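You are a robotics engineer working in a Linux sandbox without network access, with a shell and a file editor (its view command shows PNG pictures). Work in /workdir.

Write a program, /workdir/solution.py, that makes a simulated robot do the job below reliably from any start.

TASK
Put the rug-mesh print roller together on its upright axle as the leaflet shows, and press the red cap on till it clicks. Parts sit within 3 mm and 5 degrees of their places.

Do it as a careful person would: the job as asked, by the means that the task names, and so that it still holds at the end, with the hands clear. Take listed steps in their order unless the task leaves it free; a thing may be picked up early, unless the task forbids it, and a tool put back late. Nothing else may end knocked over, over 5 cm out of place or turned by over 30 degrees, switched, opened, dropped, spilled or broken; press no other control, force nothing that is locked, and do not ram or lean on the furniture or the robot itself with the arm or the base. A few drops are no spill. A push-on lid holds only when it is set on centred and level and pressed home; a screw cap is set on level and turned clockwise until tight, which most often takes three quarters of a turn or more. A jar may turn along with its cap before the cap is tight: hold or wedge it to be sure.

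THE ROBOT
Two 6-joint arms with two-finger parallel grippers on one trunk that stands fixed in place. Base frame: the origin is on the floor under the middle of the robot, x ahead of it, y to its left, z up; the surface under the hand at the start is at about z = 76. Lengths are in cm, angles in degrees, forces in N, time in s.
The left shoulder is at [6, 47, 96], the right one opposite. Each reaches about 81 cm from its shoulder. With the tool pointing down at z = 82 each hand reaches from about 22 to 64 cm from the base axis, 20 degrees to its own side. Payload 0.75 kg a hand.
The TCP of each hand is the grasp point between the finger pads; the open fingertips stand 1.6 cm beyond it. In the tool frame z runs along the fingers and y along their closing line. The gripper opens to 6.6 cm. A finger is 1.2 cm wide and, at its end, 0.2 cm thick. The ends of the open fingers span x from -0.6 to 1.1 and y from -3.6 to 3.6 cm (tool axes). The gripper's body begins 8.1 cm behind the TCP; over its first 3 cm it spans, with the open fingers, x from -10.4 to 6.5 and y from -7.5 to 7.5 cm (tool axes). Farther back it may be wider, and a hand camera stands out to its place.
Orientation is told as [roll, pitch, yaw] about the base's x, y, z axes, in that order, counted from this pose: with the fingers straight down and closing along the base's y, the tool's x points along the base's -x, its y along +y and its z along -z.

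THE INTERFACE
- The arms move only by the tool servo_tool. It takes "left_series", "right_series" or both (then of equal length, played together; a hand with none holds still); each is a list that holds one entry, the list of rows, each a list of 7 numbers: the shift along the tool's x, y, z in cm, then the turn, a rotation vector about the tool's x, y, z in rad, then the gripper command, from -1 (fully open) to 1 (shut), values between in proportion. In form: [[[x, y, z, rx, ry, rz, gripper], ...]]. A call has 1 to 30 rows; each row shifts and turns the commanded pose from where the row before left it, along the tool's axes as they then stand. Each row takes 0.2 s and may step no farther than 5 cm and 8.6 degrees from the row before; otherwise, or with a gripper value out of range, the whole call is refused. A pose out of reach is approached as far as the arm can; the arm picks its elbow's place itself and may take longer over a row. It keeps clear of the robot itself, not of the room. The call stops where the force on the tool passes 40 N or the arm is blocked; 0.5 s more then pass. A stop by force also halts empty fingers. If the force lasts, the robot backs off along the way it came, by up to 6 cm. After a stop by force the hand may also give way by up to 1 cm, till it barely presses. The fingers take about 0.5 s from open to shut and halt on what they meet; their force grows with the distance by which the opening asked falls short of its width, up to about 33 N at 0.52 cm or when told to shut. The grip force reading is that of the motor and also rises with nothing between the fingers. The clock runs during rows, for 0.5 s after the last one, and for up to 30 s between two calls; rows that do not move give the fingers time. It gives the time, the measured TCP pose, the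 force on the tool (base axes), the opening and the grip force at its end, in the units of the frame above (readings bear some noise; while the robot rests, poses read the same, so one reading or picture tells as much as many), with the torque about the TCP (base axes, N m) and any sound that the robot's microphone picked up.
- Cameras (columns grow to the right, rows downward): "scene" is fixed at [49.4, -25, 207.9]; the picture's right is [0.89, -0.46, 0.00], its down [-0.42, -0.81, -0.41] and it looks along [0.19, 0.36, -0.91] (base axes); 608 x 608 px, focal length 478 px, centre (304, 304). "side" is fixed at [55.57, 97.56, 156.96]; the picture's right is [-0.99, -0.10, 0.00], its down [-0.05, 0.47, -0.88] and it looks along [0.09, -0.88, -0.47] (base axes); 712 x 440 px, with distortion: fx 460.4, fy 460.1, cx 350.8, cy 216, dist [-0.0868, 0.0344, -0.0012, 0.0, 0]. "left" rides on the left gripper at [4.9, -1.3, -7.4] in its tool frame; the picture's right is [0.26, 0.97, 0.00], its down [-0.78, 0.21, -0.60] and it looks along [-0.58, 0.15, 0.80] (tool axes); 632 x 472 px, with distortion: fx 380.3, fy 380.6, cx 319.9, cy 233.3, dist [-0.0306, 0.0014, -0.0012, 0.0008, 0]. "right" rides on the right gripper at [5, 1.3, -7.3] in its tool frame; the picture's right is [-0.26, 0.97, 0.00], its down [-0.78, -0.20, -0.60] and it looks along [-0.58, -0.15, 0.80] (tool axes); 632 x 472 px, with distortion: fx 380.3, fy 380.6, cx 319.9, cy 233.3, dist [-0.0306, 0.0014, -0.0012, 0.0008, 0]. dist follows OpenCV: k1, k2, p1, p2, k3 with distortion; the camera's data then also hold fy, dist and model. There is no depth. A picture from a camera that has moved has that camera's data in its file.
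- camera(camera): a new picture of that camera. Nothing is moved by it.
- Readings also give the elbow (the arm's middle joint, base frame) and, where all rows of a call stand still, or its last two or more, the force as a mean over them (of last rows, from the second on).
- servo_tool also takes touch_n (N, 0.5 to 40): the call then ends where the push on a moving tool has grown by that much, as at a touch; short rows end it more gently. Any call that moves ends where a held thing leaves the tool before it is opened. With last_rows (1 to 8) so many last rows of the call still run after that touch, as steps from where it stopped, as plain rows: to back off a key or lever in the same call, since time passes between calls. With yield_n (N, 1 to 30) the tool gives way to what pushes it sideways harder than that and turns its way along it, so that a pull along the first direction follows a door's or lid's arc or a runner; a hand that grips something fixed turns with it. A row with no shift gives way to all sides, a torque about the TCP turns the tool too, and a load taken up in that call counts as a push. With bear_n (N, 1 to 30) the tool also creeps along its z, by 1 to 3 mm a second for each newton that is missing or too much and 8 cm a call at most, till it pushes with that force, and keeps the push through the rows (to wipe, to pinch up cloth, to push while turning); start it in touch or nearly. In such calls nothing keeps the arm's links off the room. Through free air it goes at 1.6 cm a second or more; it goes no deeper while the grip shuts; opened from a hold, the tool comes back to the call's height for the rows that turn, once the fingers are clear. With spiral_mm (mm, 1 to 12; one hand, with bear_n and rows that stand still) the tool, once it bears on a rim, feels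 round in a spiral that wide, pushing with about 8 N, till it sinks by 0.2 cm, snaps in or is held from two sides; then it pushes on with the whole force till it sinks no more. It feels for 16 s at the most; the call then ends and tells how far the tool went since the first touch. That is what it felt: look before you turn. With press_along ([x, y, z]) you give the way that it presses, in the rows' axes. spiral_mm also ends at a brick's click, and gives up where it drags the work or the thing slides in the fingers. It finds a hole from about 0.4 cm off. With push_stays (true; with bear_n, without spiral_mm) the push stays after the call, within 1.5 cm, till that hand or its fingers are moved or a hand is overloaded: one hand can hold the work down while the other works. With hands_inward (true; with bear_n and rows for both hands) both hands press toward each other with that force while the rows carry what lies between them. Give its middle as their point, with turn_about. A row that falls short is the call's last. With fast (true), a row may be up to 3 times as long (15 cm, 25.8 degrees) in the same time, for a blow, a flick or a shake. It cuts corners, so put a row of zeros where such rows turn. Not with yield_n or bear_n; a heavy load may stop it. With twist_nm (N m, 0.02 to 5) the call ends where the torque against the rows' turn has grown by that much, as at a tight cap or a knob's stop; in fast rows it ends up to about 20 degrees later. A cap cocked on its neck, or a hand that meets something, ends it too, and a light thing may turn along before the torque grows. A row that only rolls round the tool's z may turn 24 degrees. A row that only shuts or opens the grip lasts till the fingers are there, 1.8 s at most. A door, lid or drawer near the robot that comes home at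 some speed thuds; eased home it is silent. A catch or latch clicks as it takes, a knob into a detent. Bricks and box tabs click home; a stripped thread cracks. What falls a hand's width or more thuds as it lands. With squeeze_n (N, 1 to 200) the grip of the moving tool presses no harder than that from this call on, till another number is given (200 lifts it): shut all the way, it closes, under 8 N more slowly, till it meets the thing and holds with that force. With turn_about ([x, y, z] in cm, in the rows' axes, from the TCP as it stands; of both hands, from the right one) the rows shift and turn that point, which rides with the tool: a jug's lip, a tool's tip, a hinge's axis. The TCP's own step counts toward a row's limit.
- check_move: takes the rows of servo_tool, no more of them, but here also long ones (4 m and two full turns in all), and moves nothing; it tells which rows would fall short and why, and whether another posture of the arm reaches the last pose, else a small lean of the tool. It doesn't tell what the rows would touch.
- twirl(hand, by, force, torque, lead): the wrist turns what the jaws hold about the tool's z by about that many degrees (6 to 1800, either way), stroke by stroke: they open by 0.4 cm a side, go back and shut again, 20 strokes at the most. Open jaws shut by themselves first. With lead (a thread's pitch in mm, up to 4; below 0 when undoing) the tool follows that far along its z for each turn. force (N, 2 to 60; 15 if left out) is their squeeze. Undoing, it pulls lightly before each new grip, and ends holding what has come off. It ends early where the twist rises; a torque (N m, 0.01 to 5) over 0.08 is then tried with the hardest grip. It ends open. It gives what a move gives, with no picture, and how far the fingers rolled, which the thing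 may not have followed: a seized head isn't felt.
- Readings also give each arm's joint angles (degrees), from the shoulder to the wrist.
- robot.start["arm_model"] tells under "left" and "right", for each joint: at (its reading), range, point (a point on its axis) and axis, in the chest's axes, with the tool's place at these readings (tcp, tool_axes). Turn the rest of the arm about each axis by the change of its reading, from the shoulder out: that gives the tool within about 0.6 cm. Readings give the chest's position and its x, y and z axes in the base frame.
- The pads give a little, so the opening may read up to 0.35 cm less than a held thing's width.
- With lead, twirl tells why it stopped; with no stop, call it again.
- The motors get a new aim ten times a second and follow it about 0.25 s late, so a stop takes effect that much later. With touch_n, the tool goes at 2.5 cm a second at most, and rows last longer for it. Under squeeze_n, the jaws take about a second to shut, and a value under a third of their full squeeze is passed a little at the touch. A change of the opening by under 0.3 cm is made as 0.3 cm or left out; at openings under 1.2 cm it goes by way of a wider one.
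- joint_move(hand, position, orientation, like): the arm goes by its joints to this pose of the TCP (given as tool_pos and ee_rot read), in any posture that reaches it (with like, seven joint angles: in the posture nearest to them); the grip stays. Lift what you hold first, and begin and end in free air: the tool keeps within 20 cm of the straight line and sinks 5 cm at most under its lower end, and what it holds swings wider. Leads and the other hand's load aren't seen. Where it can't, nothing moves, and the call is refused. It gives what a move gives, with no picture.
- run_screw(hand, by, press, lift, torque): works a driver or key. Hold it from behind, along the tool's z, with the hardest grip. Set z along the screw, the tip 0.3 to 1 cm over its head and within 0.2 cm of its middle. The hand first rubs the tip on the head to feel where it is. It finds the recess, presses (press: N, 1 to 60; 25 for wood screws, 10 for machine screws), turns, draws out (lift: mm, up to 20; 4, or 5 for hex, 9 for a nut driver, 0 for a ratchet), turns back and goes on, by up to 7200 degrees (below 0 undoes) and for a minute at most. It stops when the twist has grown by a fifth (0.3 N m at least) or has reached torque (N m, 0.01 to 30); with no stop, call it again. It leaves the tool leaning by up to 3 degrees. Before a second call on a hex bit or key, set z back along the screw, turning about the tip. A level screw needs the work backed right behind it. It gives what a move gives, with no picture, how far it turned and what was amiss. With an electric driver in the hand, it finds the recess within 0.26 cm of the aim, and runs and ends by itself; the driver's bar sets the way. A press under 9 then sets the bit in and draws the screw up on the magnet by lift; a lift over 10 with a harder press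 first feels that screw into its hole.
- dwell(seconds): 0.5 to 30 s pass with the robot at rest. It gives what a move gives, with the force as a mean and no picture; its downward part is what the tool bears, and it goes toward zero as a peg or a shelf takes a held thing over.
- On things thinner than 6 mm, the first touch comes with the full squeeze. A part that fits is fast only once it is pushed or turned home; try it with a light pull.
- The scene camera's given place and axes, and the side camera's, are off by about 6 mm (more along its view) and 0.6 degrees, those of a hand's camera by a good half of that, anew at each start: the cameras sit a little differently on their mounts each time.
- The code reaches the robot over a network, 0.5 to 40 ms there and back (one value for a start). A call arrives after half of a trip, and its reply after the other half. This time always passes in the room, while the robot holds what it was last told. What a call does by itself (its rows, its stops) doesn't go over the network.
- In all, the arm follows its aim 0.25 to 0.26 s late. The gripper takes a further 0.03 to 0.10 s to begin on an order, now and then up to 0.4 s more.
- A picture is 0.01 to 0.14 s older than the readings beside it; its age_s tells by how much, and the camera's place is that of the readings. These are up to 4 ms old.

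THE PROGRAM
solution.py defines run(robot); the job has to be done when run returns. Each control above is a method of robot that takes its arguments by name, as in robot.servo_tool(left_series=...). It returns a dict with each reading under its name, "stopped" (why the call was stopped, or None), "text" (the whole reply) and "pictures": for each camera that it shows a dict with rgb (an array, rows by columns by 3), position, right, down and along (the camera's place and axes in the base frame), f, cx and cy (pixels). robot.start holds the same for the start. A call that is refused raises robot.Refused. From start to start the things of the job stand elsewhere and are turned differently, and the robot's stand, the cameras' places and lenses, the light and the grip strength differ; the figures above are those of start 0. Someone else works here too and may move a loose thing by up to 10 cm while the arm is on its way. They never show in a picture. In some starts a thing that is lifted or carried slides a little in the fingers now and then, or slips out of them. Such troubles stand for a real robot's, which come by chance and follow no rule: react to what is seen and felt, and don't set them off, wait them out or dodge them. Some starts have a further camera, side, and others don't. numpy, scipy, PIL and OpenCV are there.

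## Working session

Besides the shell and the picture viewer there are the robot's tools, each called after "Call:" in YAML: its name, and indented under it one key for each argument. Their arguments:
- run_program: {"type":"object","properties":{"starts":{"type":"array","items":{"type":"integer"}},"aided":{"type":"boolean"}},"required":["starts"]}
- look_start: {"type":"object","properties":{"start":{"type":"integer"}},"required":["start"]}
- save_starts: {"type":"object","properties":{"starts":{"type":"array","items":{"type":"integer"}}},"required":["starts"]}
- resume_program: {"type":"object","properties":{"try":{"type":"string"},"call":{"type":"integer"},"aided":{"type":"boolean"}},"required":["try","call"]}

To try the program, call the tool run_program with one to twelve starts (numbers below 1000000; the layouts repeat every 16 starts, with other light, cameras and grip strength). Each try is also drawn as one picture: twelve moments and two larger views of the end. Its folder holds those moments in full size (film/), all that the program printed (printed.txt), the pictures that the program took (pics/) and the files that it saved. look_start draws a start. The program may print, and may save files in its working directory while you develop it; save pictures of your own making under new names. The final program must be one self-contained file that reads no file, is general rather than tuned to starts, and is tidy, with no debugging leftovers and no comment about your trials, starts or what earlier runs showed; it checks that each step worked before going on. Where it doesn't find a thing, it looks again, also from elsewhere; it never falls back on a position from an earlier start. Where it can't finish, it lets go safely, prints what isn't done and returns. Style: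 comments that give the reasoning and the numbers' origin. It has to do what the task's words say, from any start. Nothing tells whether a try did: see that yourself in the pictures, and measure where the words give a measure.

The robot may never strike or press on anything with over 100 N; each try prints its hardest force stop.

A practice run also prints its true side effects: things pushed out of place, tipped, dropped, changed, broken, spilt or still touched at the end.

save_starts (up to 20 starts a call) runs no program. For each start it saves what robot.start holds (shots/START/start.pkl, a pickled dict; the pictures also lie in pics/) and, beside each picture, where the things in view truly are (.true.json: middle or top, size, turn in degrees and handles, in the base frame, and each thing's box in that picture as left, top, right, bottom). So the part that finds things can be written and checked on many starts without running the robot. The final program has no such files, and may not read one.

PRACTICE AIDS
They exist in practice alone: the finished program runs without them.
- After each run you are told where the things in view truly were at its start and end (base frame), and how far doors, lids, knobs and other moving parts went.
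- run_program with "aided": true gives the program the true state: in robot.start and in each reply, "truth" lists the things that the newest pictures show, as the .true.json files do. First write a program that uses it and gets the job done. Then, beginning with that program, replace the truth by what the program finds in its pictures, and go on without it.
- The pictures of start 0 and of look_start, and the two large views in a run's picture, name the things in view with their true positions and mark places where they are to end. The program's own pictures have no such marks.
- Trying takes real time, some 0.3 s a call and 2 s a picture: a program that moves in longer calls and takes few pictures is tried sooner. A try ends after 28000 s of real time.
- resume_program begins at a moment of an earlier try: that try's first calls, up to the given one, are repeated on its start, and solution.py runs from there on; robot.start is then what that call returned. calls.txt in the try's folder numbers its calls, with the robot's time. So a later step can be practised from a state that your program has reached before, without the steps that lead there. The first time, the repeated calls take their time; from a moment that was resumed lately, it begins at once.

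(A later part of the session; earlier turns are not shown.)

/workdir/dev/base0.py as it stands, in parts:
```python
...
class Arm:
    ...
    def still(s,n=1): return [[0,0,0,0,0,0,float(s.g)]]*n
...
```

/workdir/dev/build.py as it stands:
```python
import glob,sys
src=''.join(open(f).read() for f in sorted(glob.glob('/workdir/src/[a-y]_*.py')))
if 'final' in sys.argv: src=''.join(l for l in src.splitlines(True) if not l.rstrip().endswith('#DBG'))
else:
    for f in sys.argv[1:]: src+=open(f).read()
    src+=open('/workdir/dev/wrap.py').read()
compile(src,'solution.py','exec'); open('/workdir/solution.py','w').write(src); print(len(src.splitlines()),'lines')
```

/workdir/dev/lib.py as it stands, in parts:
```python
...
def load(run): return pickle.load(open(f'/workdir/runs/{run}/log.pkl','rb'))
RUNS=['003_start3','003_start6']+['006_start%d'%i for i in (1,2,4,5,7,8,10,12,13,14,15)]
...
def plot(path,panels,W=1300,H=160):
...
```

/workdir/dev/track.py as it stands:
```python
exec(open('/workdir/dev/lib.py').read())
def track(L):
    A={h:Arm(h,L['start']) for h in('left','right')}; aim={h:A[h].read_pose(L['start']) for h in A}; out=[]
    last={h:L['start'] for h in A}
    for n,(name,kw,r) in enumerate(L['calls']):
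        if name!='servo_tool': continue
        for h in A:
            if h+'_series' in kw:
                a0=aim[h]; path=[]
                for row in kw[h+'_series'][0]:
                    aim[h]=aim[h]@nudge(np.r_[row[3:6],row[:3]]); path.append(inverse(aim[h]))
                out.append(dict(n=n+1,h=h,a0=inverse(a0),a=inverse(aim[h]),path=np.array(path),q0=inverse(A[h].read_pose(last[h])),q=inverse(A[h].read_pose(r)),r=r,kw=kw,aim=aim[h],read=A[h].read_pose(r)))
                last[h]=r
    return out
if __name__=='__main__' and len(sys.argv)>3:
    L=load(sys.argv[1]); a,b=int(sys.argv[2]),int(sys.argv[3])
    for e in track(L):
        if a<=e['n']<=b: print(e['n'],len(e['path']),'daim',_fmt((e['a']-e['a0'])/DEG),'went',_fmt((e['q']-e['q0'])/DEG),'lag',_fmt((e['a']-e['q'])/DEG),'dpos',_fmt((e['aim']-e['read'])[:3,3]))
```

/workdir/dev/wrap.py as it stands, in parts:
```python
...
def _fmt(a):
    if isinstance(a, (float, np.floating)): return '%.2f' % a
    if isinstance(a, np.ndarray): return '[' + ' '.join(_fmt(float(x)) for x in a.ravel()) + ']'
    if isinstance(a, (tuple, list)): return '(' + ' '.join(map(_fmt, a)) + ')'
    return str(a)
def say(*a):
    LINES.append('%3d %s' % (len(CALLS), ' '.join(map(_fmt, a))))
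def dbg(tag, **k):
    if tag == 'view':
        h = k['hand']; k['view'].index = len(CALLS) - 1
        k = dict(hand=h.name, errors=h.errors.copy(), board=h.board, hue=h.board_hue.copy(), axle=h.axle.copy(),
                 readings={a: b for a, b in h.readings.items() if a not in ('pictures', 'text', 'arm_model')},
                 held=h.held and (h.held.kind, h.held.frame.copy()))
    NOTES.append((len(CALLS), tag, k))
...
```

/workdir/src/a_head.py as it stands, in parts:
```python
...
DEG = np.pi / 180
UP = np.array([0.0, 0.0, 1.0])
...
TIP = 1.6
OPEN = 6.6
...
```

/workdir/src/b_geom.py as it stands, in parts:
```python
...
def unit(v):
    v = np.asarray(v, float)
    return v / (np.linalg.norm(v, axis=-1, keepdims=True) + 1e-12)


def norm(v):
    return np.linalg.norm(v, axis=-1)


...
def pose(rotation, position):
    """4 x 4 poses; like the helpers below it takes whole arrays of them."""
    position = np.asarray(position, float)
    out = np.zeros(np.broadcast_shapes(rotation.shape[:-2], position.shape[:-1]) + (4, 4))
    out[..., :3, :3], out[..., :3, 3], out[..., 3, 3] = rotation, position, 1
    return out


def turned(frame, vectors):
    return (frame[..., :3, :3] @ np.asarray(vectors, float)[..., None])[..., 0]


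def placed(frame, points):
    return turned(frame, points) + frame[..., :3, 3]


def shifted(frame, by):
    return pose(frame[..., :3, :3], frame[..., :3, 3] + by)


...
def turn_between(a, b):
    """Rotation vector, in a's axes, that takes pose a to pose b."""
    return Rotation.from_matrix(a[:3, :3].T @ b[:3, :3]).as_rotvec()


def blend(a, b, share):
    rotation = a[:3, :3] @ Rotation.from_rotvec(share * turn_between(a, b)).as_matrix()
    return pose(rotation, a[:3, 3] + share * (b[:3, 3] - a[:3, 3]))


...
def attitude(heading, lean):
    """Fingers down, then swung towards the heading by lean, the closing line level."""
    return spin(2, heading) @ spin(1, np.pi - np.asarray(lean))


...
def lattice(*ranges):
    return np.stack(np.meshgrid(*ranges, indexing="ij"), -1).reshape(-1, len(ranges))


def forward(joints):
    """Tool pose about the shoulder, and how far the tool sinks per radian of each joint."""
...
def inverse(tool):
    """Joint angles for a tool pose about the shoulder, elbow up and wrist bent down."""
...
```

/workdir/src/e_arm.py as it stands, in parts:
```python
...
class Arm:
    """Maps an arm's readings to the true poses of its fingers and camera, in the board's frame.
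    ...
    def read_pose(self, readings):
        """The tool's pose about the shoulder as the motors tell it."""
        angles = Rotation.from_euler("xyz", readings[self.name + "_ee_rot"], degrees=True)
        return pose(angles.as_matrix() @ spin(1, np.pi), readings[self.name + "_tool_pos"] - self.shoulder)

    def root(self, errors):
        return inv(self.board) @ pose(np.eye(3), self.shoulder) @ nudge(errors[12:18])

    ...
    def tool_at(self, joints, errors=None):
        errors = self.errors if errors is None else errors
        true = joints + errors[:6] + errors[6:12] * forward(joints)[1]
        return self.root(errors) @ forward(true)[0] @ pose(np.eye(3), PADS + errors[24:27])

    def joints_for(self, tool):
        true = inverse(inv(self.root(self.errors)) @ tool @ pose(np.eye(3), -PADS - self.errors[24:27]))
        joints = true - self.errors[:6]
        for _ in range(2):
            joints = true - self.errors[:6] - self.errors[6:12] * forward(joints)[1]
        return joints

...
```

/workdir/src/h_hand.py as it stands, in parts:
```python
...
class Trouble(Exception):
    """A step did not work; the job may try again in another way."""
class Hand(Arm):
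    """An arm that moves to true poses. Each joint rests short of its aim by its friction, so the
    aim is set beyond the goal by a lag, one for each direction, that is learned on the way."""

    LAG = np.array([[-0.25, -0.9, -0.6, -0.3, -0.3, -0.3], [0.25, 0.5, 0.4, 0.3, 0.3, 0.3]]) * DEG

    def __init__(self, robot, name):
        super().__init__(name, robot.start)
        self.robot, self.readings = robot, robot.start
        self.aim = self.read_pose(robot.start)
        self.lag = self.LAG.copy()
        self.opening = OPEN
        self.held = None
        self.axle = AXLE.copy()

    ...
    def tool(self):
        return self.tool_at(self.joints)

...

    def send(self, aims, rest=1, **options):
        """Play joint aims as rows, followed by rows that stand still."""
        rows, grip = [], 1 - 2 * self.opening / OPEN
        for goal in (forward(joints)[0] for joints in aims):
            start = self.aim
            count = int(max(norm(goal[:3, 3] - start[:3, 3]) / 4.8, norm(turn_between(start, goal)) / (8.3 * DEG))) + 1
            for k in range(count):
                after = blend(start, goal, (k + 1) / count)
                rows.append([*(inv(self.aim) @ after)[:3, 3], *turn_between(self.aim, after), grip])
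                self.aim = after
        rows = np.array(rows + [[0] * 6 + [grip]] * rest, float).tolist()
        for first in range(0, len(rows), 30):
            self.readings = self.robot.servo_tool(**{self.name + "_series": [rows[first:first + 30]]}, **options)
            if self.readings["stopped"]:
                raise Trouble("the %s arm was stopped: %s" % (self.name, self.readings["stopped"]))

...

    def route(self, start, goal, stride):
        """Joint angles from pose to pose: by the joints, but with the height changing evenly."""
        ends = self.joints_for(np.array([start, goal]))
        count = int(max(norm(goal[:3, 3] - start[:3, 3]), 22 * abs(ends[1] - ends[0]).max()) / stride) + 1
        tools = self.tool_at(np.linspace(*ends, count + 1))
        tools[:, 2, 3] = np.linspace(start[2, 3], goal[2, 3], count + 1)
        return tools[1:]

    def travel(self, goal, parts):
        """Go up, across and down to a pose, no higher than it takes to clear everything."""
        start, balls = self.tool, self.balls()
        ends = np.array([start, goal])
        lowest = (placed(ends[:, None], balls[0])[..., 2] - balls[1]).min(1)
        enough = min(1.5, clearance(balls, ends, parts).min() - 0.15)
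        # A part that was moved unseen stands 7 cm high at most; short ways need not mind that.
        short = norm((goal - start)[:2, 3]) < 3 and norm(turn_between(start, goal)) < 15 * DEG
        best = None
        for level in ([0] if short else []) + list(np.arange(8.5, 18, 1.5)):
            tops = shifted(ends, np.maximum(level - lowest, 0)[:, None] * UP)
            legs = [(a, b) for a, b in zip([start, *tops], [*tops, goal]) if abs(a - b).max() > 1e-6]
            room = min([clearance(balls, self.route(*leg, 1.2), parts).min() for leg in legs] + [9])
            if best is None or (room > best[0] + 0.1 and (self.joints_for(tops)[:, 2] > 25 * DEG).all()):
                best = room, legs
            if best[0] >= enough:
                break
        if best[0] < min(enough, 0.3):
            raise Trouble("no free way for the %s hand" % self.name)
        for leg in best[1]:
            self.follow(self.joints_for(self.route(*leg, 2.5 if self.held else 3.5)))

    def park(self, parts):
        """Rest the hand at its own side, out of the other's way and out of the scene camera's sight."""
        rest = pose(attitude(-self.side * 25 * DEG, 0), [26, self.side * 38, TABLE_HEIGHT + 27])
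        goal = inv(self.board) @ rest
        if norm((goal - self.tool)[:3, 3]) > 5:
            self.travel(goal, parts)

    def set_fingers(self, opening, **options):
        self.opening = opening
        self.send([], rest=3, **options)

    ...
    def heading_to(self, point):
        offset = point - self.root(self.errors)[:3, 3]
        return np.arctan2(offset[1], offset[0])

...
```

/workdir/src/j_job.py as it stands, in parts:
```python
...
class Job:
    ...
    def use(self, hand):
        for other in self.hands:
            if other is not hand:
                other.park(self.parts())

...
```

View /workdir/tmp/a.png

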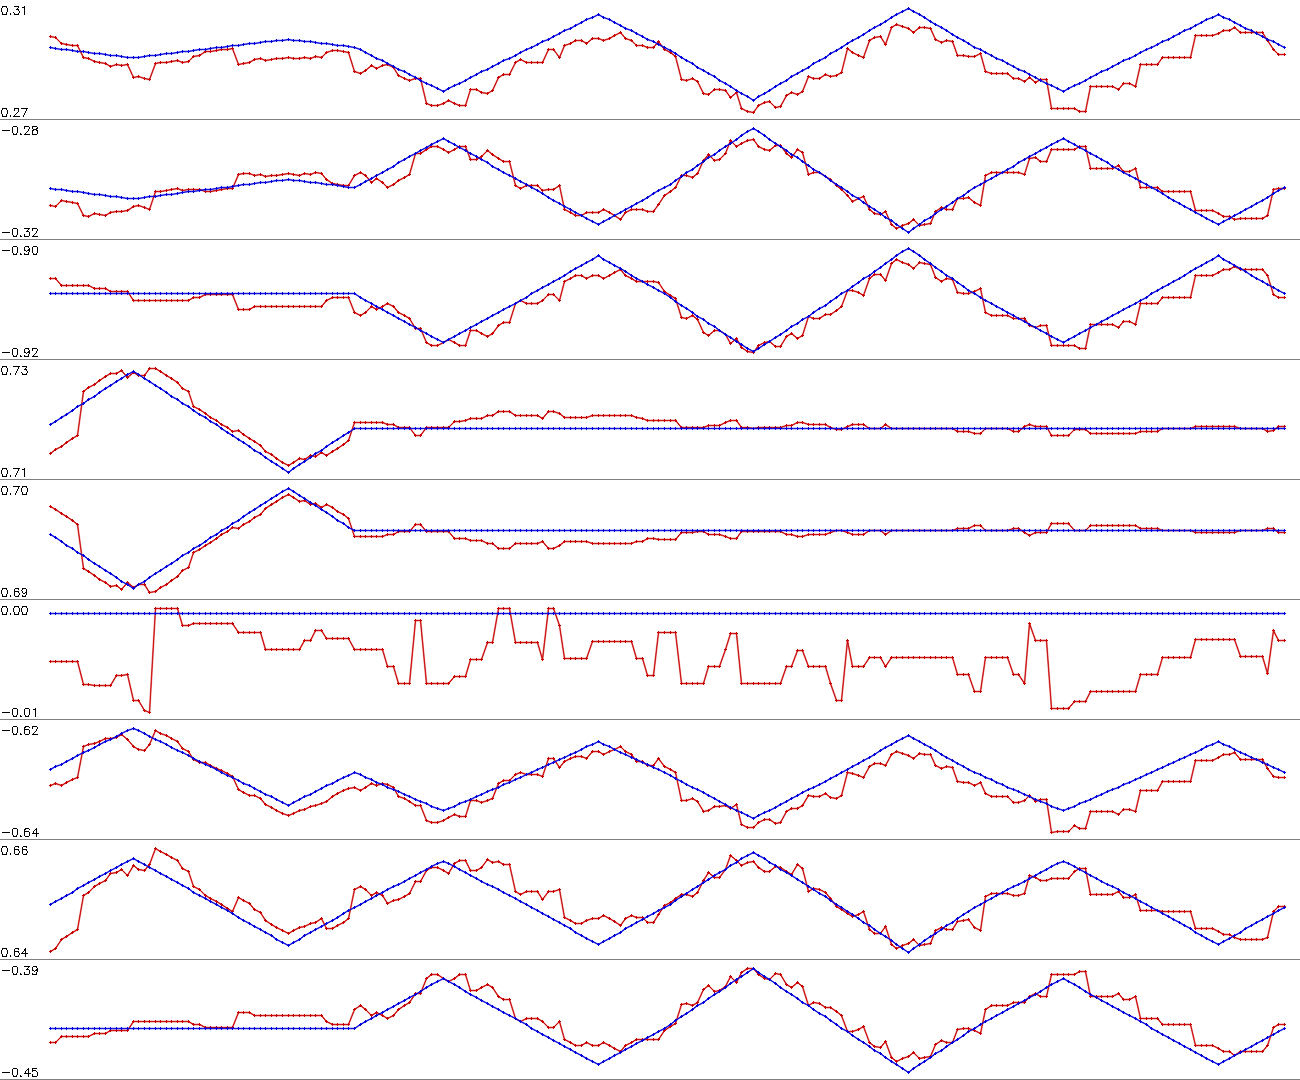

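```bash
cd /workdir; cat > /tmp/a.py <<'E'
import sys; sys.argv=sys.argv[:1]
exec(open('/workdir/dev/track.py').read())
def jac(q):
    T=forward(q)[0]; J=[]
    for d in np.eye(6)*1e-5:
        U=forward(q+d)[0]; J.append(np.r_[(U-T)[:3,3]/100,T[:3,:3]@turn_between(T,U)]/1e-5)
    return np.array(J)
L=load('007_start3'); T=[e for e in track(L) if e['n']<345]
for h in ('left','right'):
    E=[e for e in T if e['h']==h]
    tau=np.array([-jac(e['q'])@np.r_[e['r'][h+'_contact_force'],e['r'][h+'_torque']] for e in E]); lag=np.array([e['a']-e['q'] for e in E])/DEG
    lev=np.array([forward(e['q'])[1] for e in E]); went=np.array([e['q']-e['q0'] for e in E])/DEG
    for j in range(6):
        X=np.c_[tau[:,j],np.ones(len(E)),lev[:,j]/50]; c=np.linalg.lstsq(X,lag[:,j],rcond=None)[0]
        up=went[:,j]>1; dn=went[:,j]<-1
        print(h,j,'deg/Nm, off, lever',_fmt(c),'res %.2f'%(lag[:,j]-X@c).std(),'tau up %.2f+-%.2f dn %.2f+-%.2f'%(tau[up,j].mean(),tau[up,j].std(),tau[dn,j].mean(),tau[dn,j].std()),'lag up %.2f+-%.2f dn %.2f+-%.2f'%(lag[up,j].mean(),lag[up,j].std(),lag[dn,j].mean(),lag[dn,j].std()))
plot('tmp/a.png',[[tau[:,j],lag[:,j]] for j in range(6)])
E
python /tmp/a.py
```

```text
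left 0 deg/Nm, off, lever [0.36 -0.01 0.00] res 0.27 tau up 0.16+-0.14 dn -0.51+-0.46 lag up 0.07+-0.23 dn -0.22+-0.18
left 1 deg/Nm, off, lever [0.18 0.84 -1.00] res 0.62 tau up -0.01+-1.06 dn -0.65+-1.01 lag up 0.39+-0.17 dn -0.47+-0.58
left 2 deg/Nm, off, lever [0.12 -0.48 0.67] res 0.35 tau up 2.55+-0.72 dn -2.81+-1.49 lag up 0.19+-0.40 dn -0.32+-0.28
left 3 deg/Nm, off, lever [0.21 0.01 3.01] res 0.23 tau up 0.03+-0.12 dn 0.09+-0.13 lag up -0.00+-0.31 dn 0.11+-0.27
left 4 deg/Nm, off, lever [-0.01 0.04 -1.20] res 0.27 tau up -0.63+-1.95 dn 0.95+-1.76 lag up -0.06+-0.22 dn -0.01+-0.27
left 5 deg/Nm, off, lever [1.53 -0.06 0.00] res 0.31 tau up 0.08+-0.04 dn -0.06+-0.05 lag up 0.11+-0.37 dn -0.21+-0.26
right 0 deg/Nm, off, lever [0.36 -0.03 0.00] res 0.22 tau up 0.36+-0.36 dn -0.29+-0.23 lag up 0.23+-0.12 dn -0.19+-0.14
right 1 deg/Nm, off, lever [0.19 0.73 -1.19] res 0.73 tau up 0.24+-1.56 dn -1.55+-1.54 lag up 0.14+-0.21 dn -1.18+-0.54
right 2 deg/Nm, off, lever [0.12 -0.19 0.70] res 0.43 tau up 2.49+-1.45 dn -3.21+-1.20 lag up 0.52+-0.46 dn -0.03+-0.55
right 3 deg/Nm, off, lever [-0.11 0.10 -0.26] res 0.21 tau up -0.14+-0.15 dn 0.06+-0.15 lag up 0.19+-0.23 dn -0.02+-0.22
right 4 deg/Nm, off, lever [-0.02 -0.19 -1.40] res 0.32 tau up -0.97+-1.51 dn 0.93+-1.43 lag up -0.25+-0.27 dn -0.33+-0.33
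right 5 deg/Nm, off, lever [1.77 -0.07 0.00] res 0.23 tau up 0.05+-0.03 dn -0.05+-0.04 lag up 0.26+-0.19 dn -0.31+-0.25
```

```bash
cd /workdir; cat > /tmp/a.py <<'E'
import sys; sys.argv=sys.argv[:1]
exec(open('/workdir/dev/track.py').read())
L=load('007_start3'); T=[e for e in track(L) if e['n']<345]
def report(name,E):
    lag=np.array([e['a']-e['q'] for e in E])/DEG; went=np.array([e['q']-e['q0'] for e in E])/DEG
    q=np.array([e['q'] for e in E]); lev=forward(q)[1]
    s=name
    for j in (0,1,2,4):
        for sg in (1,-1):
            m=went[:,j]*sg>.6
            X=np.c_[np.ones(m.sum()),(lev[m,j]-np.mean(lev[:,j]))/10]; c=np.linalg.lstsq(X,lag[m,j],rcond=None)[0]
            s+=' |%d%s %.2f %+.2f (%.2f)'%(j,'+' if sg>0 else '-',*c,(lag[m,j]-X@c).std())
    print(s,_fmt(lev.mean(0)[[1,2,4]]))
for h in ('left','right'): report(h[0],[e for e in T if e['h']==h])
for run in RUNS[:8]:
  L=load(run)
  for h in ('left','right'):
    a=Arm(h,L['start']); G=[e for e in L['log'] if e['h']==h and e['tag']=='move']; E=[]
    for e0,e in zip(G,G[1:]):
        A=inverse(pose(e['cR'],e['cp']-a.shoulder)); 
        # last leg is a descent
        Q0=inverse(pose(e['cR'],e['cp']-a.shoulder+[0,0,2])) if e['cp'][2]<98 else inverse(pose(e0['cR'],e0['cp']-a.shoulder))
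        Q=inverse(a.read_pose(e['r'])); E.append(dict(a=A,q=Q,q0=Q-(A-Q0)))
    if len(E)>12: report(run[4:]+h[0],E)
E
python /tmp/a.py
```

```text
l |0+ 0.07 +0.00 (0.23) |0- -0.22 +0.00 (0.18) |1+ 0.36 -0.12 (0.12) |1- -1.00 -0.50 (0.15) |2+ 0.20 +0.71 (0.30) |2- -0.32 +0.29 (0.25) |4+ -0.06 -0.39 (0.19) |4- -0.05 -0.23 (0.33) [50.79 31.76 4.15]
r |0+ 0.23 +0.00 (0.12) |0- -0.19 +0.00 (0.14) |1+ 0.10 -0.16 (0.18) |1- -1.44 -0.48 (0.20) |2+ 0.53 +0.26 (0.47) |2- -0.01 +0.18 (0.49) |4+ -0.27 -0.22 (0.31) |4- -0.34 -0.57 (0.33) [54.15 33.45 5.78]
start3l |0+ 0.19 +0.00 (0.05) |0- -0.14 +0.00 (0.05) |1+ 0.15 -0.32 (0.59) |1- -0.92 -0.40 (0.15) |2+ -0.21 -0.00 (0.38) |2- -0.67 +0.27 (0.00) |4+ 5.04 +5.83 (0.03) |4- -0.04 -0.29 (0.21) [50.37 35.74 7.81]
start3r |0+ 0.31 +0.00 (0.09) |0- -0.18 +0.00 (0.24) |1+ -0.15 -0.42 (0.60) |1- -1.41 -0.50 (0.05) |2+ -0.01 -0.07 (0.48) |2- 0.28 +1.73 (0.00) |4+ 1.70 +3.04 (0.14) |4- -0.27 -0.29 (0.24) [49.05 33.81 5.06]
start6l |0+ -0.12 +0.00 (0.35) |0- -0.07 +0.00 (0.22) |1+ 0.20 -0.19 (0.61) |1- -0.74 -0.32 (0.31) |2+ -0.11 -0.48 (0.62) |2- 0.67 +3.36 (0.00) |4+ 2.69 +4.63 (0.11) |4- -0.10 +0.04 (0.30) [46.17 33.41 5.22]
start6r |0+ 0.21 +0.00 (0.02) |0- -0.19 +0.00 (0.14) |1+ -0.09 -0.36 (0.66) |1- -1.13 -0.60 (0.09) |2+ -0.15 -0.14 (0.53) |2- -2.39 -6.43 (0.00) |4+ -0.19 -1.16 (0.09) |4- 0.03 -0.12 (0.29) [49.71 34.02 5.14]
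start5l |0+ 0.00 +0.00 (0.09) |0- -0.09 +0.00 (0.00) |1+ 0.08 -0.15 (0.67) |1- -0.92 -0.49 (0.00) |2+ -0.17 -0.16 (0.48) |2- -0.91 -1.44 (0.00) |4+ 1.42 +4.66 (0.00) |4- 0.08 +0.02 (0.19) [43.85 30.63 1.55]
```

```bash
cd /workdir; python - <<'E'
s=open('src/h_hand.py').read()
a=s.index("    LAG = np.array"); b=s.index("    def __init__(self, robot")
s=s[:a]+'''    SAG = np.array([[0, 1.13, -0.5, 0, 0, 0], [0, -0.031, 0.02, 0, -0.03, 0]]) * DEG
    FRICTION = np.array([[0.2, -0.19, 0.27, 0.1, 0.05, 0.27], [0, 0.0175, 0, 0, 0, 0]]) * DEG

'''+s[b:]
s=s.replace("        self.lag = self.LAG.copy()\n","        self.offset = np.zeros(6)\n")
a=s.index("    def send(self"); b=s.index("    def route(self")
s=s[:a]+'''    def slack(self, joints):
        """By how much the aims lead these joints at the middle of their friction, and that friction."""
        levers = forward(joints)[1]
        return (self.offset + self.SAG[0] + self.SAG[1] * levers,
                np.maximum(self.FRICTION[0] + self.FRICTION[1] * levers, 0.05 * DEG))

    def send(self, aims, rest=1, **options):
        """Play aims for the tool's pose as rows, followed by rows that stand still."""
        rows, grip = [], 1 - 2 * self.opening / OPEN
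        for goal in aims:
            start = self.aim
            count = int(max(norm(goal[:3, 3] - start[:3, 3]) / 4.8, norm(turn_between(start, goal)) / (8.3 * DEG))) + 1
            for k in range(count):
                after = blend(start, goal, (k + 1) / count)
                rows.append([*(inv(self.aim) @ after)[:3, 3], *turn_between(self.aim, after).round(9), grip])
                self.aim = after
        rows = np.array(rows + [[0] * 6 + [grip]] * rest, float).tolist()
        for first in range(0, len(rows), 30):
            self.readings = self.robot.servo_tool(**{self.name + "_series": [rows[first:first + 30]]}, **options)
            if self.readings["stopped"]:
                raise Trouble("the %s arm was stopped: %s" % (self.name, self.readings["stopped"]))

    def learn(self, before):
        """Correct the offsets by how the joints have followed their aims since they stood at before."""
        joints = self.joints
        sag, friction = self.slack(joints)
        lead, went = inverse(self.aim) - joints - sag, joints - before
        expected = np.where(abs(went) > 0.1 * DEG, np.sign(went) * friction, np.clip(lead, -friction, friction))
        self.offset += [0.6, 0.6, 0.6, 1, 1, 1] * (lead - expected)

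    def follow(self, path):
        """Go through these joint angles."""
        sag, friction = self.slack(path)
        moves = np.diff(np.vstack([self.joints, path]), axis=0)
        self.send(forward(path + sag + friction * np.clip(moves / (0.1 * DEG), -1, 1))[0])
        self.learn(self.joints)

    def step(self, goal, point, learn=True):
        """One move that takes a point in the tool frame towards goal; returns what is then missing.

        Rows that turn make the wrist stray by some tenths of a degree, so the aim is only
        shifted, by the least that gets there when each joint sticks within its friction.
        """
        before = self.joints
        sag, friction = self.slack(before)
        shift = turned(self.board, goal - placed(self.tool, point))
        for size in (0.3, 0.1, 0.03, 0.01):
            shifts = shift + size * lattice(*[np.arange(-4, 5)] * 3)
            aims = inverse(shifted(self.aim, shifts)) - sag
            missing = goal - placed(self.tool_at(np.clip(before, aims - friction, aims + friction)), point)
            shift = shifts[(norm(missing * [1, 1, 0.5]) ** 2 + 0.002 * norm(shifts) ** 2).argmin()]
        self.send([shifted(self.aim, shift)])
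        if learn:
            self.learn(before)
        missing = goal - placed(self.tool, point)
        dbg('step', missing=missing, goal=goal, shift=shift, offset=self.offset.copy())  #DBG
        return missing

    def home_in(self, goal, point, tolerance, tries=6):
        """Correct till the point is within tolerance sideways; its height matters less."""
        missing = goal - placed(self.tool, point)
        for _ in range(tries):
            if norm(missing * [1, 1, 0.3]) < tolerance:
                break
            missing = self.step(goal, point)
        return norm(missing[:2])

    def glide(self, goal, point, stride, learn=True):
        """Take the point straight to goal in short strides; False if something is in the way."""
        way = goal - placed(self.tool, point)
        count = int(norm(way) / stride) + 1
        for k in range(count):
            if self.step(goal + ((k + 1) / count - 1) * way, point, learn) @ unit(way) > 0.5 and k > 0:
                return False
        return True

'''+s[b:]
s=s.replace('''        for leg in best[1]:
            self.follow(self.joints_for(self.route(*leg, 2.5 if self.held else 3.5)))
''','''        if best[1]:
            # Each leg ends with a row that stands still, so that the corners aren't cut.
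            legs = [self.route(*leg, 2.5 if self.held else 3.5) for leg in best[1]]
            self.follow(self.joints_for(np.concatenate([part for leg in legs for part in (leg, leg[-1:])][:-1])))
''')
s=s.replace('''        moves = np.diff(np.vstack([self.joints, path]), axis=0)
        self.send(forward(path + sag + friction * np.clip(moves / (0.1 * DEG), -1, 1))[0])
''','''        leads = [np.clip((inverse(self.aim) - self.joints - sag[0]) / friction[0], -1, 1)]
        for move in np.diff(np.vstack([self.joints, path]), axis=0):
            leads.append(np.clip(leads[-1] + move / (0.05 * DEG), -1, 1))
        self.send(forward(path + sag + friction * leads[1:])[0])
''')
open('src/h_hand.py','w').write(s)
E
cat > dev/exp5.py <<'E'

def run(robot):
    job = Job(robot)
    for hand in job.hands:
        hand.board = pose(np.eye(3), [41.5, 5, 76]); hand.park([])
    rng = np.random.default_rng(0)
    for hand in job.hands:
        job.use(hand)
        for reach, turn, lean in ((50, 0, 22), (58, 10, 22), (63, 0, 14), (55, -30, 30)):
            head = -hand.side * 40 * DEG
            p = hand.root(hand.errors)[:3, 3] * [1, 1, 0] + reach * np.array([np.cos(head), np.sin(head), 0]) + 21 * UP
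            hand.travel(pose(attitude(head + turn * DEG, lean * DEG), p + 3 * UP), [])
            hand.travel(pose(attitude(head + turn * DEG, lean * DEG), p), [])
            goal = placed(pose(attitude(head + turn * DEG, lean * DEG), p), TIP * UP)
            say('arrive', goal - placed(hand.tool, TIP * UP))
            for k in range(2):
                goal = goal + rng.normal(0, .1, 3)
                say('  home', *[norm(hand.step(goal, TIP * UP)[:2]) for _ in range(3)])
            m = np.array([hand.step(goal - 0.25 * (k + 1) * UP, TIP * UP) for k in range(6)])
            say('  fine', norm(m[:, :2]), m[:, 2])
            m = np.array([hand.step(goal - (1.5 + 0.8 * (k + 1)) * UP, TIP * UP) for k in range(5)])
            say('  coarse', norm(m[:, :2]), m[:, 2], turn_between(hand.tool, pose(attitude(head + turn * DEG, lean * DEG), p)) / DEG)
        p = np.array([55 - 41.5, hand.side * 27 - 5, 6])
        hand.travel(pose(attitude(hand.heading_to(p), 22 * DEG), p), [])
        hand.set_fingers(0)
        for k in range(40):
            hand.send([shifted(hand.aim, -(1 if k < 2 else 0.4) * UP)])
            F = hand.readings[hand.name + '_contact_force']
            say('press', hand.tool[:3, 3], (inverse(hand.aim) - hand.joints - hand.slack(hand.joints)[0]) / DEG, F, hand.readings[hand.name + '_torque'])
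            if F[2] > 27: break
        hand.send([shifted(hand.aim, 5 * UP), shifted(hand.aim, 10 * UP)])
        hand.set_fingers(OPEN)
E
python dev/build.py dev/exp5.py
```

```text
1279 lines
```

Call:
run_program:
  starts: [0]

```text
start 0: the program ran to its end; ended at 184 s after 172 calls; force stops 1, the hardest at 40 N; side effects: none; picture: runs/008_start0/film.png
truly, at the start (base frame, cm): roller end disc middle [49.7, 19.9, 77.3], turned -86.0 degrees; wooden roller core middle [38.9, 2.5, 79.9], turned 146.0 degrees; mesh roller sleeve middle [35.7, 14.5, 79.9], turned 132.0 degrees; roller end disc middle [49.4, 1.6, 77.3], turned -95.0 degrees; red axle cap middle [46.1, -18.0, 77.6], turned 160.0 degrees; roller frame middle [44.0, 0.2, 82.0], turned -90.0 degrees; roller project board middle [41.5, 5.0, 79.5], turned -90.0 degrees
truly, at the end (base frame, cm): roller end disc middle [49.7, 19.9, 77.3], turned -86.0 degrees; wooden roller core middle [38.9, 2.5, 79.9], turned 146.0 degrees; mesh roller sleeve middle [35.7, 14.5, 79.9], turned 132.0 degrees; roller end disc middle [49.4, 1.6, 77.3], turned -95.0 degrees; red axle cap middle [46.1, -18.0, 77.6], turned 160.0 degrees; brayer middle [59.5, -38.1, 77.1], turned 86.0 degrees; brayer roller middle [60.0, -31.5, 77.5], turned to 0.3 degrees (shut 0.0, open 360.0); clock stamp middle [71.0, -38.0, 77.3], turned -97.0 degrees; gear stamp middle [71.5, -30.5, 77.3], turned -86.0 degrees; canvas panel middle [64.0, -57.0, 76.2], turned -90.0 degrees; sepia ink pad lid middle [82.4, -33.5, 77.6], turned to -0.0 degrees (shut 0.0, open 170.0); sepia ink pad middle [82.7, -33.5, 76.7], turned -90.0 degrees; roller frame middle [44.0, 0.2, 82.0], turned -90.0 degrees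; plywood tag middle [84.5, -46.5, 76.1], turned -93.0 degrees; roller project board middle [41.5, 5.0, 79.5], turned -90.0 degrees
truly, parts that move: brayer roller turns from 0 (shut) to 360 (open) degrees: 0.3 at the start, 0.3 to 0.3 on the way, 0.3 at the end; white paint flip lid turns from 0 (shut) to 160 (open) degrees: -0 at the start, -0 to -0 on the way, -0 at the end; teal paint flip lid turns from 0 (shut) to 160 (open) degrees: -0 at the start, -0 to -0 on the way, -0 at the end; sepia ink pad lid turns from 0 (shut) to 170 (open) degrees: -0 at the start, -0 to -0 on the way, -0 at the end
 File "solution.py", line 792, in follow
    self.send(forward(path + sag + friction * leads[1:])[0])
    ~~~~~~~~~^^^^^^^^^^^^^^^^^^^^^^^^^^^^^^^^^^^^^^^^^^^^^^^
  File "solution.py", line 776, in send
    raise Trouble("the %s arm was stopped: %s" % (self.name, self.readings["stopped"]))
<run_path>.Trouble: the right arm was stopped: stopped in row 13 (right hand): the force on the tool passed its limit at 40 N (the readings are from after the stop); the commanded pose is now the measured one

172 calls 172 pics 0 real 289.07 cpu 2.47
```

```bash
cd /workdir; cat runs/008_start0/notes.txt
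```

```text
  4 arrive [-0.25 0.07 -0.43]
  7   home 0.10 0.10 0.10
 10   home 0.13 0.14 0.14
 16   fine [0.17 0.15 0.06 0.19 0.04 0.06] [0.16 -0.02 -0.10 -0.27 -0.01 -0.01]
 21   coarse [0.04 0.07 0.03 0.04 0.11] [-0.12 -0.06 -0.03 0.05 -0.01] [0.02 0.20 -0.19]
 23 arrive [-0.14 0.21 0.07]
 26   home 0.23 0.26 0.03
 29   home 0.13 0.13 0.13
 35   fine [0.07 0.04 0.05 0.09 0.04 0.06] [0.03 -0.08 -0.09 0.18 -0.09 -0.06]
 40   coarse [0.09 0.08 0.06 0.06 0.01] [-0.20 -0.04 -0.03 -0.12 0.19] [0.33 -0.50 -0.19]
 42 arrive [1.40 -1.21 -0.60]
 45   home 1.01 0.85 0.85
 48   home 0.84 0.84 0.95
 54   fine [0.91 0.91 0.42 0.52 0.43 0.50] [0.87 0.81 1.26 1.42 2.02 1.98]
 59   coarse [0.49 0.40 0.23 0.11 0.14] [1.26 0.80 0.13 -0.74 1.94] [0.03 -1.40 -0.29]
 61 arrive [4.62 -3.78 2.13]
 64   home 2.57 1.93 1.37
 67   home 1.10 0.93 1.37
 73   fine [0.31 0.38 0.56 0.06 0.16 0.12] [0.01 -0.38 -0.70 -0.54 -0.83 -1.13]
 78   coarse [0.40 1.43 1.08 0.85 0.68] [-1.10 1.21 0.30 0.54 0.45] [-0.95 -2.56 2.33]
 81 press [18.41 24.13 3.04] [-1.19 -3.41 4.22 0.06 0.04 0.01] (-3.50 0.60 3.00) (0.00 0.17 0.07)
 82 press [18.37 24.14 2.03] [-1.15 -3.63 4.30 -0.19 -0.14 0.06] (-6.50 0.80 5.00) (0.01 0.16 0.03)
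 83 press [18.52 24.11 1.99] [-1.17 -3.30 4.15 -0.31 0.19 0.04] (-10.00 3.00 7.20) (0.05 0.20 -0.05)
 84 press [18.82 24.04 1.98] [-1.22 -3.11 4.33 -0.29 0.44 -0.05] (-8.70 2.00 9.50) (0.05 0.22 -0.01)
 85 press [19.12 23.94 1.99] [-1.15 -2.87 4.42 -0.83 0.78 0.46] (-7.40 1.50 11.60) (0.08 0.16 -0.06)
 86 press [19.33 23.91 2.00] [-1.19 -2.47 4.18 -0.98 1.22 0.45] (-4.00 2.60 14.00) (0.04 0.16 -0.07)
 87 press [19.48 23.87 1.96] [-1.20 -2.02 3.80 -1.11 1.67 0.63] (-6.00 1.80 16.30) (0.14 0.20 -0.07)
 88 press [19.63 23.83 1.97] [-1.21 -1.51 3.41 -1.19 1.95 0.60] (-7.50 2.90 18.30) (0.12 0.24 -0.07)
 89 press [19.89 23.74 1.97] [-1.19 -1.14 3.26 -1.41 2.23 0.97] (-5.70 2.30 20.70) (0.15 0.22 -0.07)
 90 press [20.06 23.68 1.96] [-1.22 -0.58 2.68 -1.32 2.77 0.77] (-9.40 3.50 23.30) (0.14 0.26 -0.07)
 91 press [20.24 23.62 1.96] [-1.20 0.05 2.01 -1.62 3.30 1.05] (-10.20 4.30 25.90) (0.17 0.28 -0.07)
 92 press [20.58 23.51 1.95] [-1.21 0.49 1.70 -1.71 3.69 1.21] (-12.40 4.60 28.20) (0.16 0.31 -0.10)
 97 arrive [-0.02 0.02 -0.21]
100   home 0.03 0.02 0.03
103   home 0.05 0.07 0.05
109   fine [0.28 0.09 0.08 0.12 0.10 0.08] [-0.33 0.04 -0.08 0.15 0.06 -0.05]
114   coarse [0.05 0.02 0.09 0.07 0.04] [0.12 -0.05 0.06 0.03 -0.04] [-0.06 0.50 0.09]
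116 arrive [-0.11 -0.12 -0.27]
119   home 0.23 0.10 0.04
122   home 0.04 0.08 0.07
128   fine [0.06 0.20 0.12 0.12 0.07 0.13] [-0.23 -0.16 0.02 0.05 -0.04 0.10]
133   coarse [0.16 0.16 0.12 0.03 0.05] [-0.05 0.05 -0.09 -0.02 0.03] [-0.08 0.10 -0.19]
135 arrive [0.85 0.85 2.00]
138   home 1.33 1.24 1.23
141   home 1.25 1.25 1.25
147   fine [1.25 1.25 1.07 1.06 0.92 1.00] [2.25 2.00 1.60 1.36 2.05 2.05]
152   coarse [0.96 0.82 0.68 0.68 0.39] [1.60 1.43 1.52 0.71 -0.07] [-0.10 -1.30 0.00]
154 arrive [14.37 10.87 9.82]
157   home 2.11 1.66 0.65
160   home 0.21 0.17 0.17
166   fine [0.21 0.12 0.01 0.84 0.49 0.71] [-0.76 -1.04 -1.53 -1.74 0.42 -0.57]
171   coarse [0.27 0.10 0.20 1.24 0.86] [0.66 -0.08 -1.42 0.32 -0.92] [1.72 -12.04 8.35]
Traceback (most recent call last):
  File "solution.py", line 1272, in run
    try: _run(_Logged(robot))
         ~~~~^^^^^^^^^^^^^^^^
  File "solution.py", line 1235, in run
    hand.travel(pose(attitude(hand.heading_to(p), 22 * DEG), p), [])
    ~~~~~~~~~~~^^^^^^^^^^^^^^^^^^^^^^^^^^^^^^^^^^^^^^^^^^^^^^^^^^^^^
  File "solution.py", line 864, in travel
    self.follow(self.joints_for(np.concatenate([part for leg in legs for part in (leg, leg[-1:])][:-1])))
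    ~~~~~~~~~~~^^^^^^^^^^^^^^^^^^^^^^^^^^^^^^^^^^^^^^^^^^^^^^^^^^^^^^^^^^^^^^^^^^^^^^^^^^^^^^^^^^^^^^^^^^
  File "solution.py", line 792, in follow
    self.send(forward(path + sag + friction * leads[1:])[0])
    ~~~~~~~~~^^^^^^^^^^^^^^^^^^^^^^^^^^^^^^^^^^^^^^^^^^^^^^^
  File "solution.py", line 776, in send
    raise Trouble("the %s arm was stopped: %s" % (self.name, self.readings["stopped"]))
<run_path>.Trouble: the right arm was stopped: stopped in row 13 (right hand): the force on the tool passed its limit at 40 N (the readings are from after the stop); the commanded pose is now the measured one

172 calls 172 pics 0 real 289.07 cpu 2.47
```

```bash
cd /workdir; cat > /tmp/a.py <<'E'
import sys; sys.argv=sys.argv[:1]
exec(open('/workdir/dev/track.py').read())
def jac(q):
    T=forward(q)[0]; J=[]
    for d in np.eye(6)*1e-5:
        U=forward(q+d)[0]; J.append(np.r_[(U-T)[:3,3]/100,T[:3,:3]@turn_between(T,U)]/1e-5)
    return np.array(J)
L=load('008_start0'); T=track(L)
for n in (41,42,43,60,153,172):
    r=L['calls'][n-1][2]; print(n,{k:v for k,v in r.items() if not k.startswith(('left','right','chest','text'))}, [l for l in r['text'].split('\n') if not l.startswith(('left_','right_','chest','time'))])
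E=[e for e in T if 82<=e['n']<=92]; h='left'
tau=np.array([-jac(e['q'])@np.r_[e['r'][h+'_contact_force'],e['r'][h+'_torque']] for e in E]); lag=np.array([e['a']-e['q'] for e in E])/DEG
print(np.c_[tau,lag].round(2)); print([np.polyfit(lag[:,j],tau[:,j],1)[0].round(2) for j in range(6)])
for e in T:
    if 4<=e['n']<=40: print(e['n'],'daim',_fmt((e['a']-e['a0'])[[0,1,2,4]]/DEG),'went',_fmt((e['q']-e['q0'])[[0,1,2,4]]/DEG),'lag',_fmt((e['a']-e['q'])[[0,1,2,4]]/DEG),[_fmt(k['missing']) for n,t,k in L['notes'] if n==e['n']])
E
python /tmp/a.py
```

```text
41 {'stopped': None, 'time_s': 45.0, 'pictures': {}} ["left joints allow a turn about the tool's z of: [170.0, -170.0]"]
42 {'stopped': None, 'time_s': 46.1, 'pictures': {}} ["left joints allow a turn about the tool's z of: [170.0, -170.0]"]
43 {'stopped': None, 'time_s': 47.1, 'pictures': {}} ["left joints allow a turn about the tool's z of: [170.0, -170.0]"]
60 {'stopped': None, 'time_s': 63.0, 'pictures': {}} ["left joints allow a turn about the tool's z of: [120.0, -220.0]"]
153 {'stopped': None, 'time_s': 162.1, 'pictures': {}} ["right joints allow a turn about the tool's z of: [110.0, -230.0]"]
172 {'stopped': 'stopped in row 13 (right hand): the force on the tool passed its limit at 40 N (the readings are from after the stop); the commanded pose is now the measured one', 'time_s': 184.0, 'stops so far': '1, the hardest at 40 N', 'stopped in row 13 (right hand)': 'the force on the tool passed its limit at 40 N (the readings are from after the stop); the commanded pose is now the measured one', 'pictures': {}} ["right joints allow a turn about the tool's z of: [210.0, -140.0]", 'stops so far: 1, the hardest at 40 N', 'stopped in row 13 (right hand): the force on the tool passed its limit at 40 N (the readings are from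 after the stop); the commanded pose is now the measured one']
[[  0.7    1.56  -0.83   0.19  -0.9    0.04  -4.73  31.46 -61.26   1.01  29.89  -2.51]
 [  0.21   2.05  -1.61   0.04  -1.51  -0.05  -4.75  31.78 -61.41   0.89  30.22  -2.53]
 [  0.48   3.65  -0.29   0.09  -1.03  -0.01  -4.8   31.97 -61.23   0.91  30.46  -2.62]
 [  0.58   5.19   0.98  -0.01  -0.52  -0.07  -4.73  32.19 -61.13   0.37  30.8   -2.11]
 [ -0.64   7.13   2.82  -0.23   0.2   -0.07  -4.77  32.6  -61.37   0.22  31.23  -2.12]
 [  0.17   8.13   2.95  -0.17   0.09  -0.11  -4.78  33.04 -61.75   0.1   31.67  -1.94]
 [ -0.17   8.97   2.98  -0.2   -0.07  -0.09  -4.79  33.54 -62.13   0.01  31.95  -1.97]
 [ -0.17  10.77   4.5   -0.27   0.52  -0.11  -4.77  33.9  -62.27  -0.21  32.22  -1.6 ]
 [ -0.16  11.61   4.    -0.24   0.09  -0.1   -4.8   34.46 -62.85  -0.12  32.77  -1.8 ]
 [ -0.46  12.98   4.53  -0.32   0.15  -0.11  -4.78  35.09 -63.52  -0.41  33.29  -1.52]
 [ -0.19  14.02   4.61  -0.29   0.03  -0.13  -4.79  35.51 -63.83  -0.5   33.68  -1.36]]
[np.float64(8.68), np.float64(3.07), np.float64(-1.87), np.float64(0.31), np.float64(0.38), np.float64(-0.1)]
4 daim [-0.02 1.32 4.40 -5.72] went [0.01 1.45 2.87 -5.22] lag [-0.10 0.09 1.09 -0.73] []
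5 daim [0.42 -0.07 0.29 -0.22] went [0.03 -0.01 0.79 -0.58] lag [0.29 0.04 0.59 -0.37] ['[-0.09 -0.04 0.05]']
6 daim [-0.47 0.07 -0.27 0.20] went [0.00 -0.02 0.06 -0.05] lag [-0.19 0.13 0.25 -0.12] ['[-0.08 -0.05 0.07]']
7 daim [-0.07 0.01 -0.32 0.31] went [-0.05 0.04 -0.04 0.10] lag [-0.22 0.10 -0.02 0.09] ['[-0.07 -0.07 0.10]']
8 daim [-0.13 -0.06 -0.20 0.27] went [-0.02 -0.01 0.01 0.10] lag [-0.32 0.05 -0.24 0.26] ['[-0.02 -0.13 0.14]']
9 daim [-0.09 -0.00 -0.14 0.14] went [-0.02 -0.01 0.02 0.08] lag [-0.38 0.05 -0.40 0.31] ['[0.02 -0.14 0.16]']
10 daim [-0.06 0.11 -0.16 0.06] went [-0.02 0.00 0.02 -0.02] lag [-0.43 0.16 -0.58 0.39] ['[0.03 -0.13 0.17]']
11 daim [-0.06 -0.16 0.91 -0.74] went [-0.04 0.02 0.44 -0.46] lag [-0.45 -0.03 -0.12 0.11] ['[0.09 -0.14 0.16]']
12 daim [-0.03 0.65 -1.02 0.38] went [-0.06 0.24 -0.29 0.35] lag [-0.42 0.38 -0.84 0.13] ['[0.11 -0.10 -0.02]']
13 daim [0.02 0.37 -0.07 -0.30] went [-0.03 0.32 -0.16 -0.06] lag [-0.38 0.43 -0.75 -0.12] ['[0.05 -0.02 -0.10]']
14 daim [0.37 -0.09 1.33 -1.25] went [-0.02 0.02 0.33 -1.15] lag [0.01 0.32 0.25 -0.21] ['[-0.12 0.14 -0.27]']
15 daim [0.03 0.05 0.80 -0.85] went [0.02 -0.01 1.03 -1.02] lag [0.02 0.39 0.01 -0.04] ['[-0.01 0.03 -0.01]']
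16 daim [0.01 0.07 0.44 -0.51] went [-0.05 0.03 0.45 -0.48] lag [0.08 0.42 -0.00 -0.06] ['[0.06 0.02 -0.01]']
17 daim [0.04 0.50 0.86 -1.36] went [0.03 0.34 0.90 -1.34] lag [0.09 0.58 -0.04 -0.08] ['[0.04 0.01 -0.12]']
18 daim [0.03 0.58 0.88 -1.46] went [-0.01 0.69 0.70 -1.39] lag [0.12 0.47 0.14 -0.15] ['[-0.02 0.07 -0.06]']
19 daim [0.03 0.51 0.90 -1.41] went [0.02 0.39 1.12 -1.61] lag [0.14 0.59 -0.09 0.05] ['[0.02 0.02 -0.03]']
20 daim [-0.41 0.54 0.89 -1.42] went [-0.01 0.63 0.81 -1.35] lag [-0.27 0.50 -0.01 -0.02] ['[0.04 0.01 0.05]']
21 daim [0.43 0.61 0.63 -1.25] went [0.02 0.51 0.72 -1.13] lag [0.15 0.60 -0.10 -0.13] ['[0.11 -0.00 -0.01]']
22 daim [-1.65 13.02 -38.40 25.54] went [-0.98 13.37 -37.53 25.06] lag [-0.53 0.26 -0.97 0.35] []
23 daim [-0.16 0.26 5.58 -5.26] went [-0.52 0.57 4.20 -5.07] lag [-0.17 -0.05 0.42 0.15] []
24 daim [0.42 0.09 -0.96 0.82] went [-0.02 0.06 -0.12 0.88] lag [0.27 -0.03 -0.42 0.10] ['[0.19 0.13 0.10]']
25 daim [0.11 0.15 -0.16 0.00] went [0.02 0.09 -0.22 0.19] lag [0.36 0.02 -0.36 -0.09] ['[0.20 0.17 0.08]']
26 daim [0.19 0.21 -0.15 -0.07] went [0.31 0.14 -0.09 0.03] lag [0.25 0.09 -0.42 -0.19] ['[0.00 -0.03 0.17]']
27 daim [-0.54 -0.20 -0.34 0.59] went [-0.02 -0.05 -0.45 0.38] lag [-0.27 -0.06 -0.32 0.02] ['[-0.12 -0.03 -0.11]']
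28 daim [-0.06 -0.65 0.70 -0.04] went [0.00 0.05 0.26 -0.10] lag [-0.33 -0.77 0.12 0.08] ['[-0.09 -0.10 0.10]']
29 daim [-0.09 0.48 -0.72 0.25] went [0.00 0.02 -0.05 0.12] lag [-0.42 -0.31 -0.55 0.21] ['[-0.07 -0.11 0.11]']
30 daim [-0.08 -0.41 0.89 -0.47] went [-0.16 -0.07 0.45 -0.34] lag [-0.34 -0.65 -0.11 0.08] ['[0.04 -0.06 0.03]']
31 daim [0.16 0.17 0.54 -0.72] went [0.00 0.04 0.27 -0.62] lag [-0.19 -0.53 0.16 -0.02] ['[-0.03 0.03 -0.08]']
32 daim [0.03 0.03 0.53 -0.56] went [-0.03 -0.05 0.57 -0.62] lag [-0.13 -0.45 0.12 0.04] ['[-0.01 0.05 -0.09]']
33 daim [0.22 -0.01 0.63 -0.64] went [0.05 0.06 0.83 -0.60] lag [0.04 -0.51 -0.08 0.01] ['[0.08 -0.05 0.18]']
34 daim [-0.21 0.24 0.28 -0.50] went [0.00 0.01 0.01 -0.34] lag [-0.18 -0.28 0.19 -0.15] ['[0.00 0.04 -0.09]']
35 daim [0.27 0.10 0.59 -0.71] went [-0.01 -0.01 0.61 -0.79] lag [0.10 -0.17 0.16 -0.07] ['[-0.02 0.05 -0.06]']
36 daim [0.04 0.20 1.66 -1.86] went [-0.01 -0.01 1.37 -1.67] lag [0.15 0.05 0.46 -0.26] ['[-0.01 0.09 -0.20]']
37 daim [0.06 0.36 1.52 -1.87] went [0.01 0.13 1.70 -2.04] lag [0.20 0.28 0.27 -0.09] ['[0.02 0.07 -0.04]']
38 daim [0.05 0.26 1.16 -1.42] went [0.01 0.27 1.11 -1.38] lag [0.24 0.27 0.32 -0.13] ['[0.04 0.04 -0.03]']
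39 daim [0.05 0.40 0.89 -1.28] went [0.02 0.22 1.00 -1.21] lag [0.27 0.45 0.20 -0.21] ['[0.06 -0.02 -0.12]']
40 daim [-0.23 0.92 -0.59 -0.31] went [-0.01 1.13 0.03 -0.53] lag [0.04 0.24 -0.42 0.02] ['[0.00 0.01 0.19]']
```

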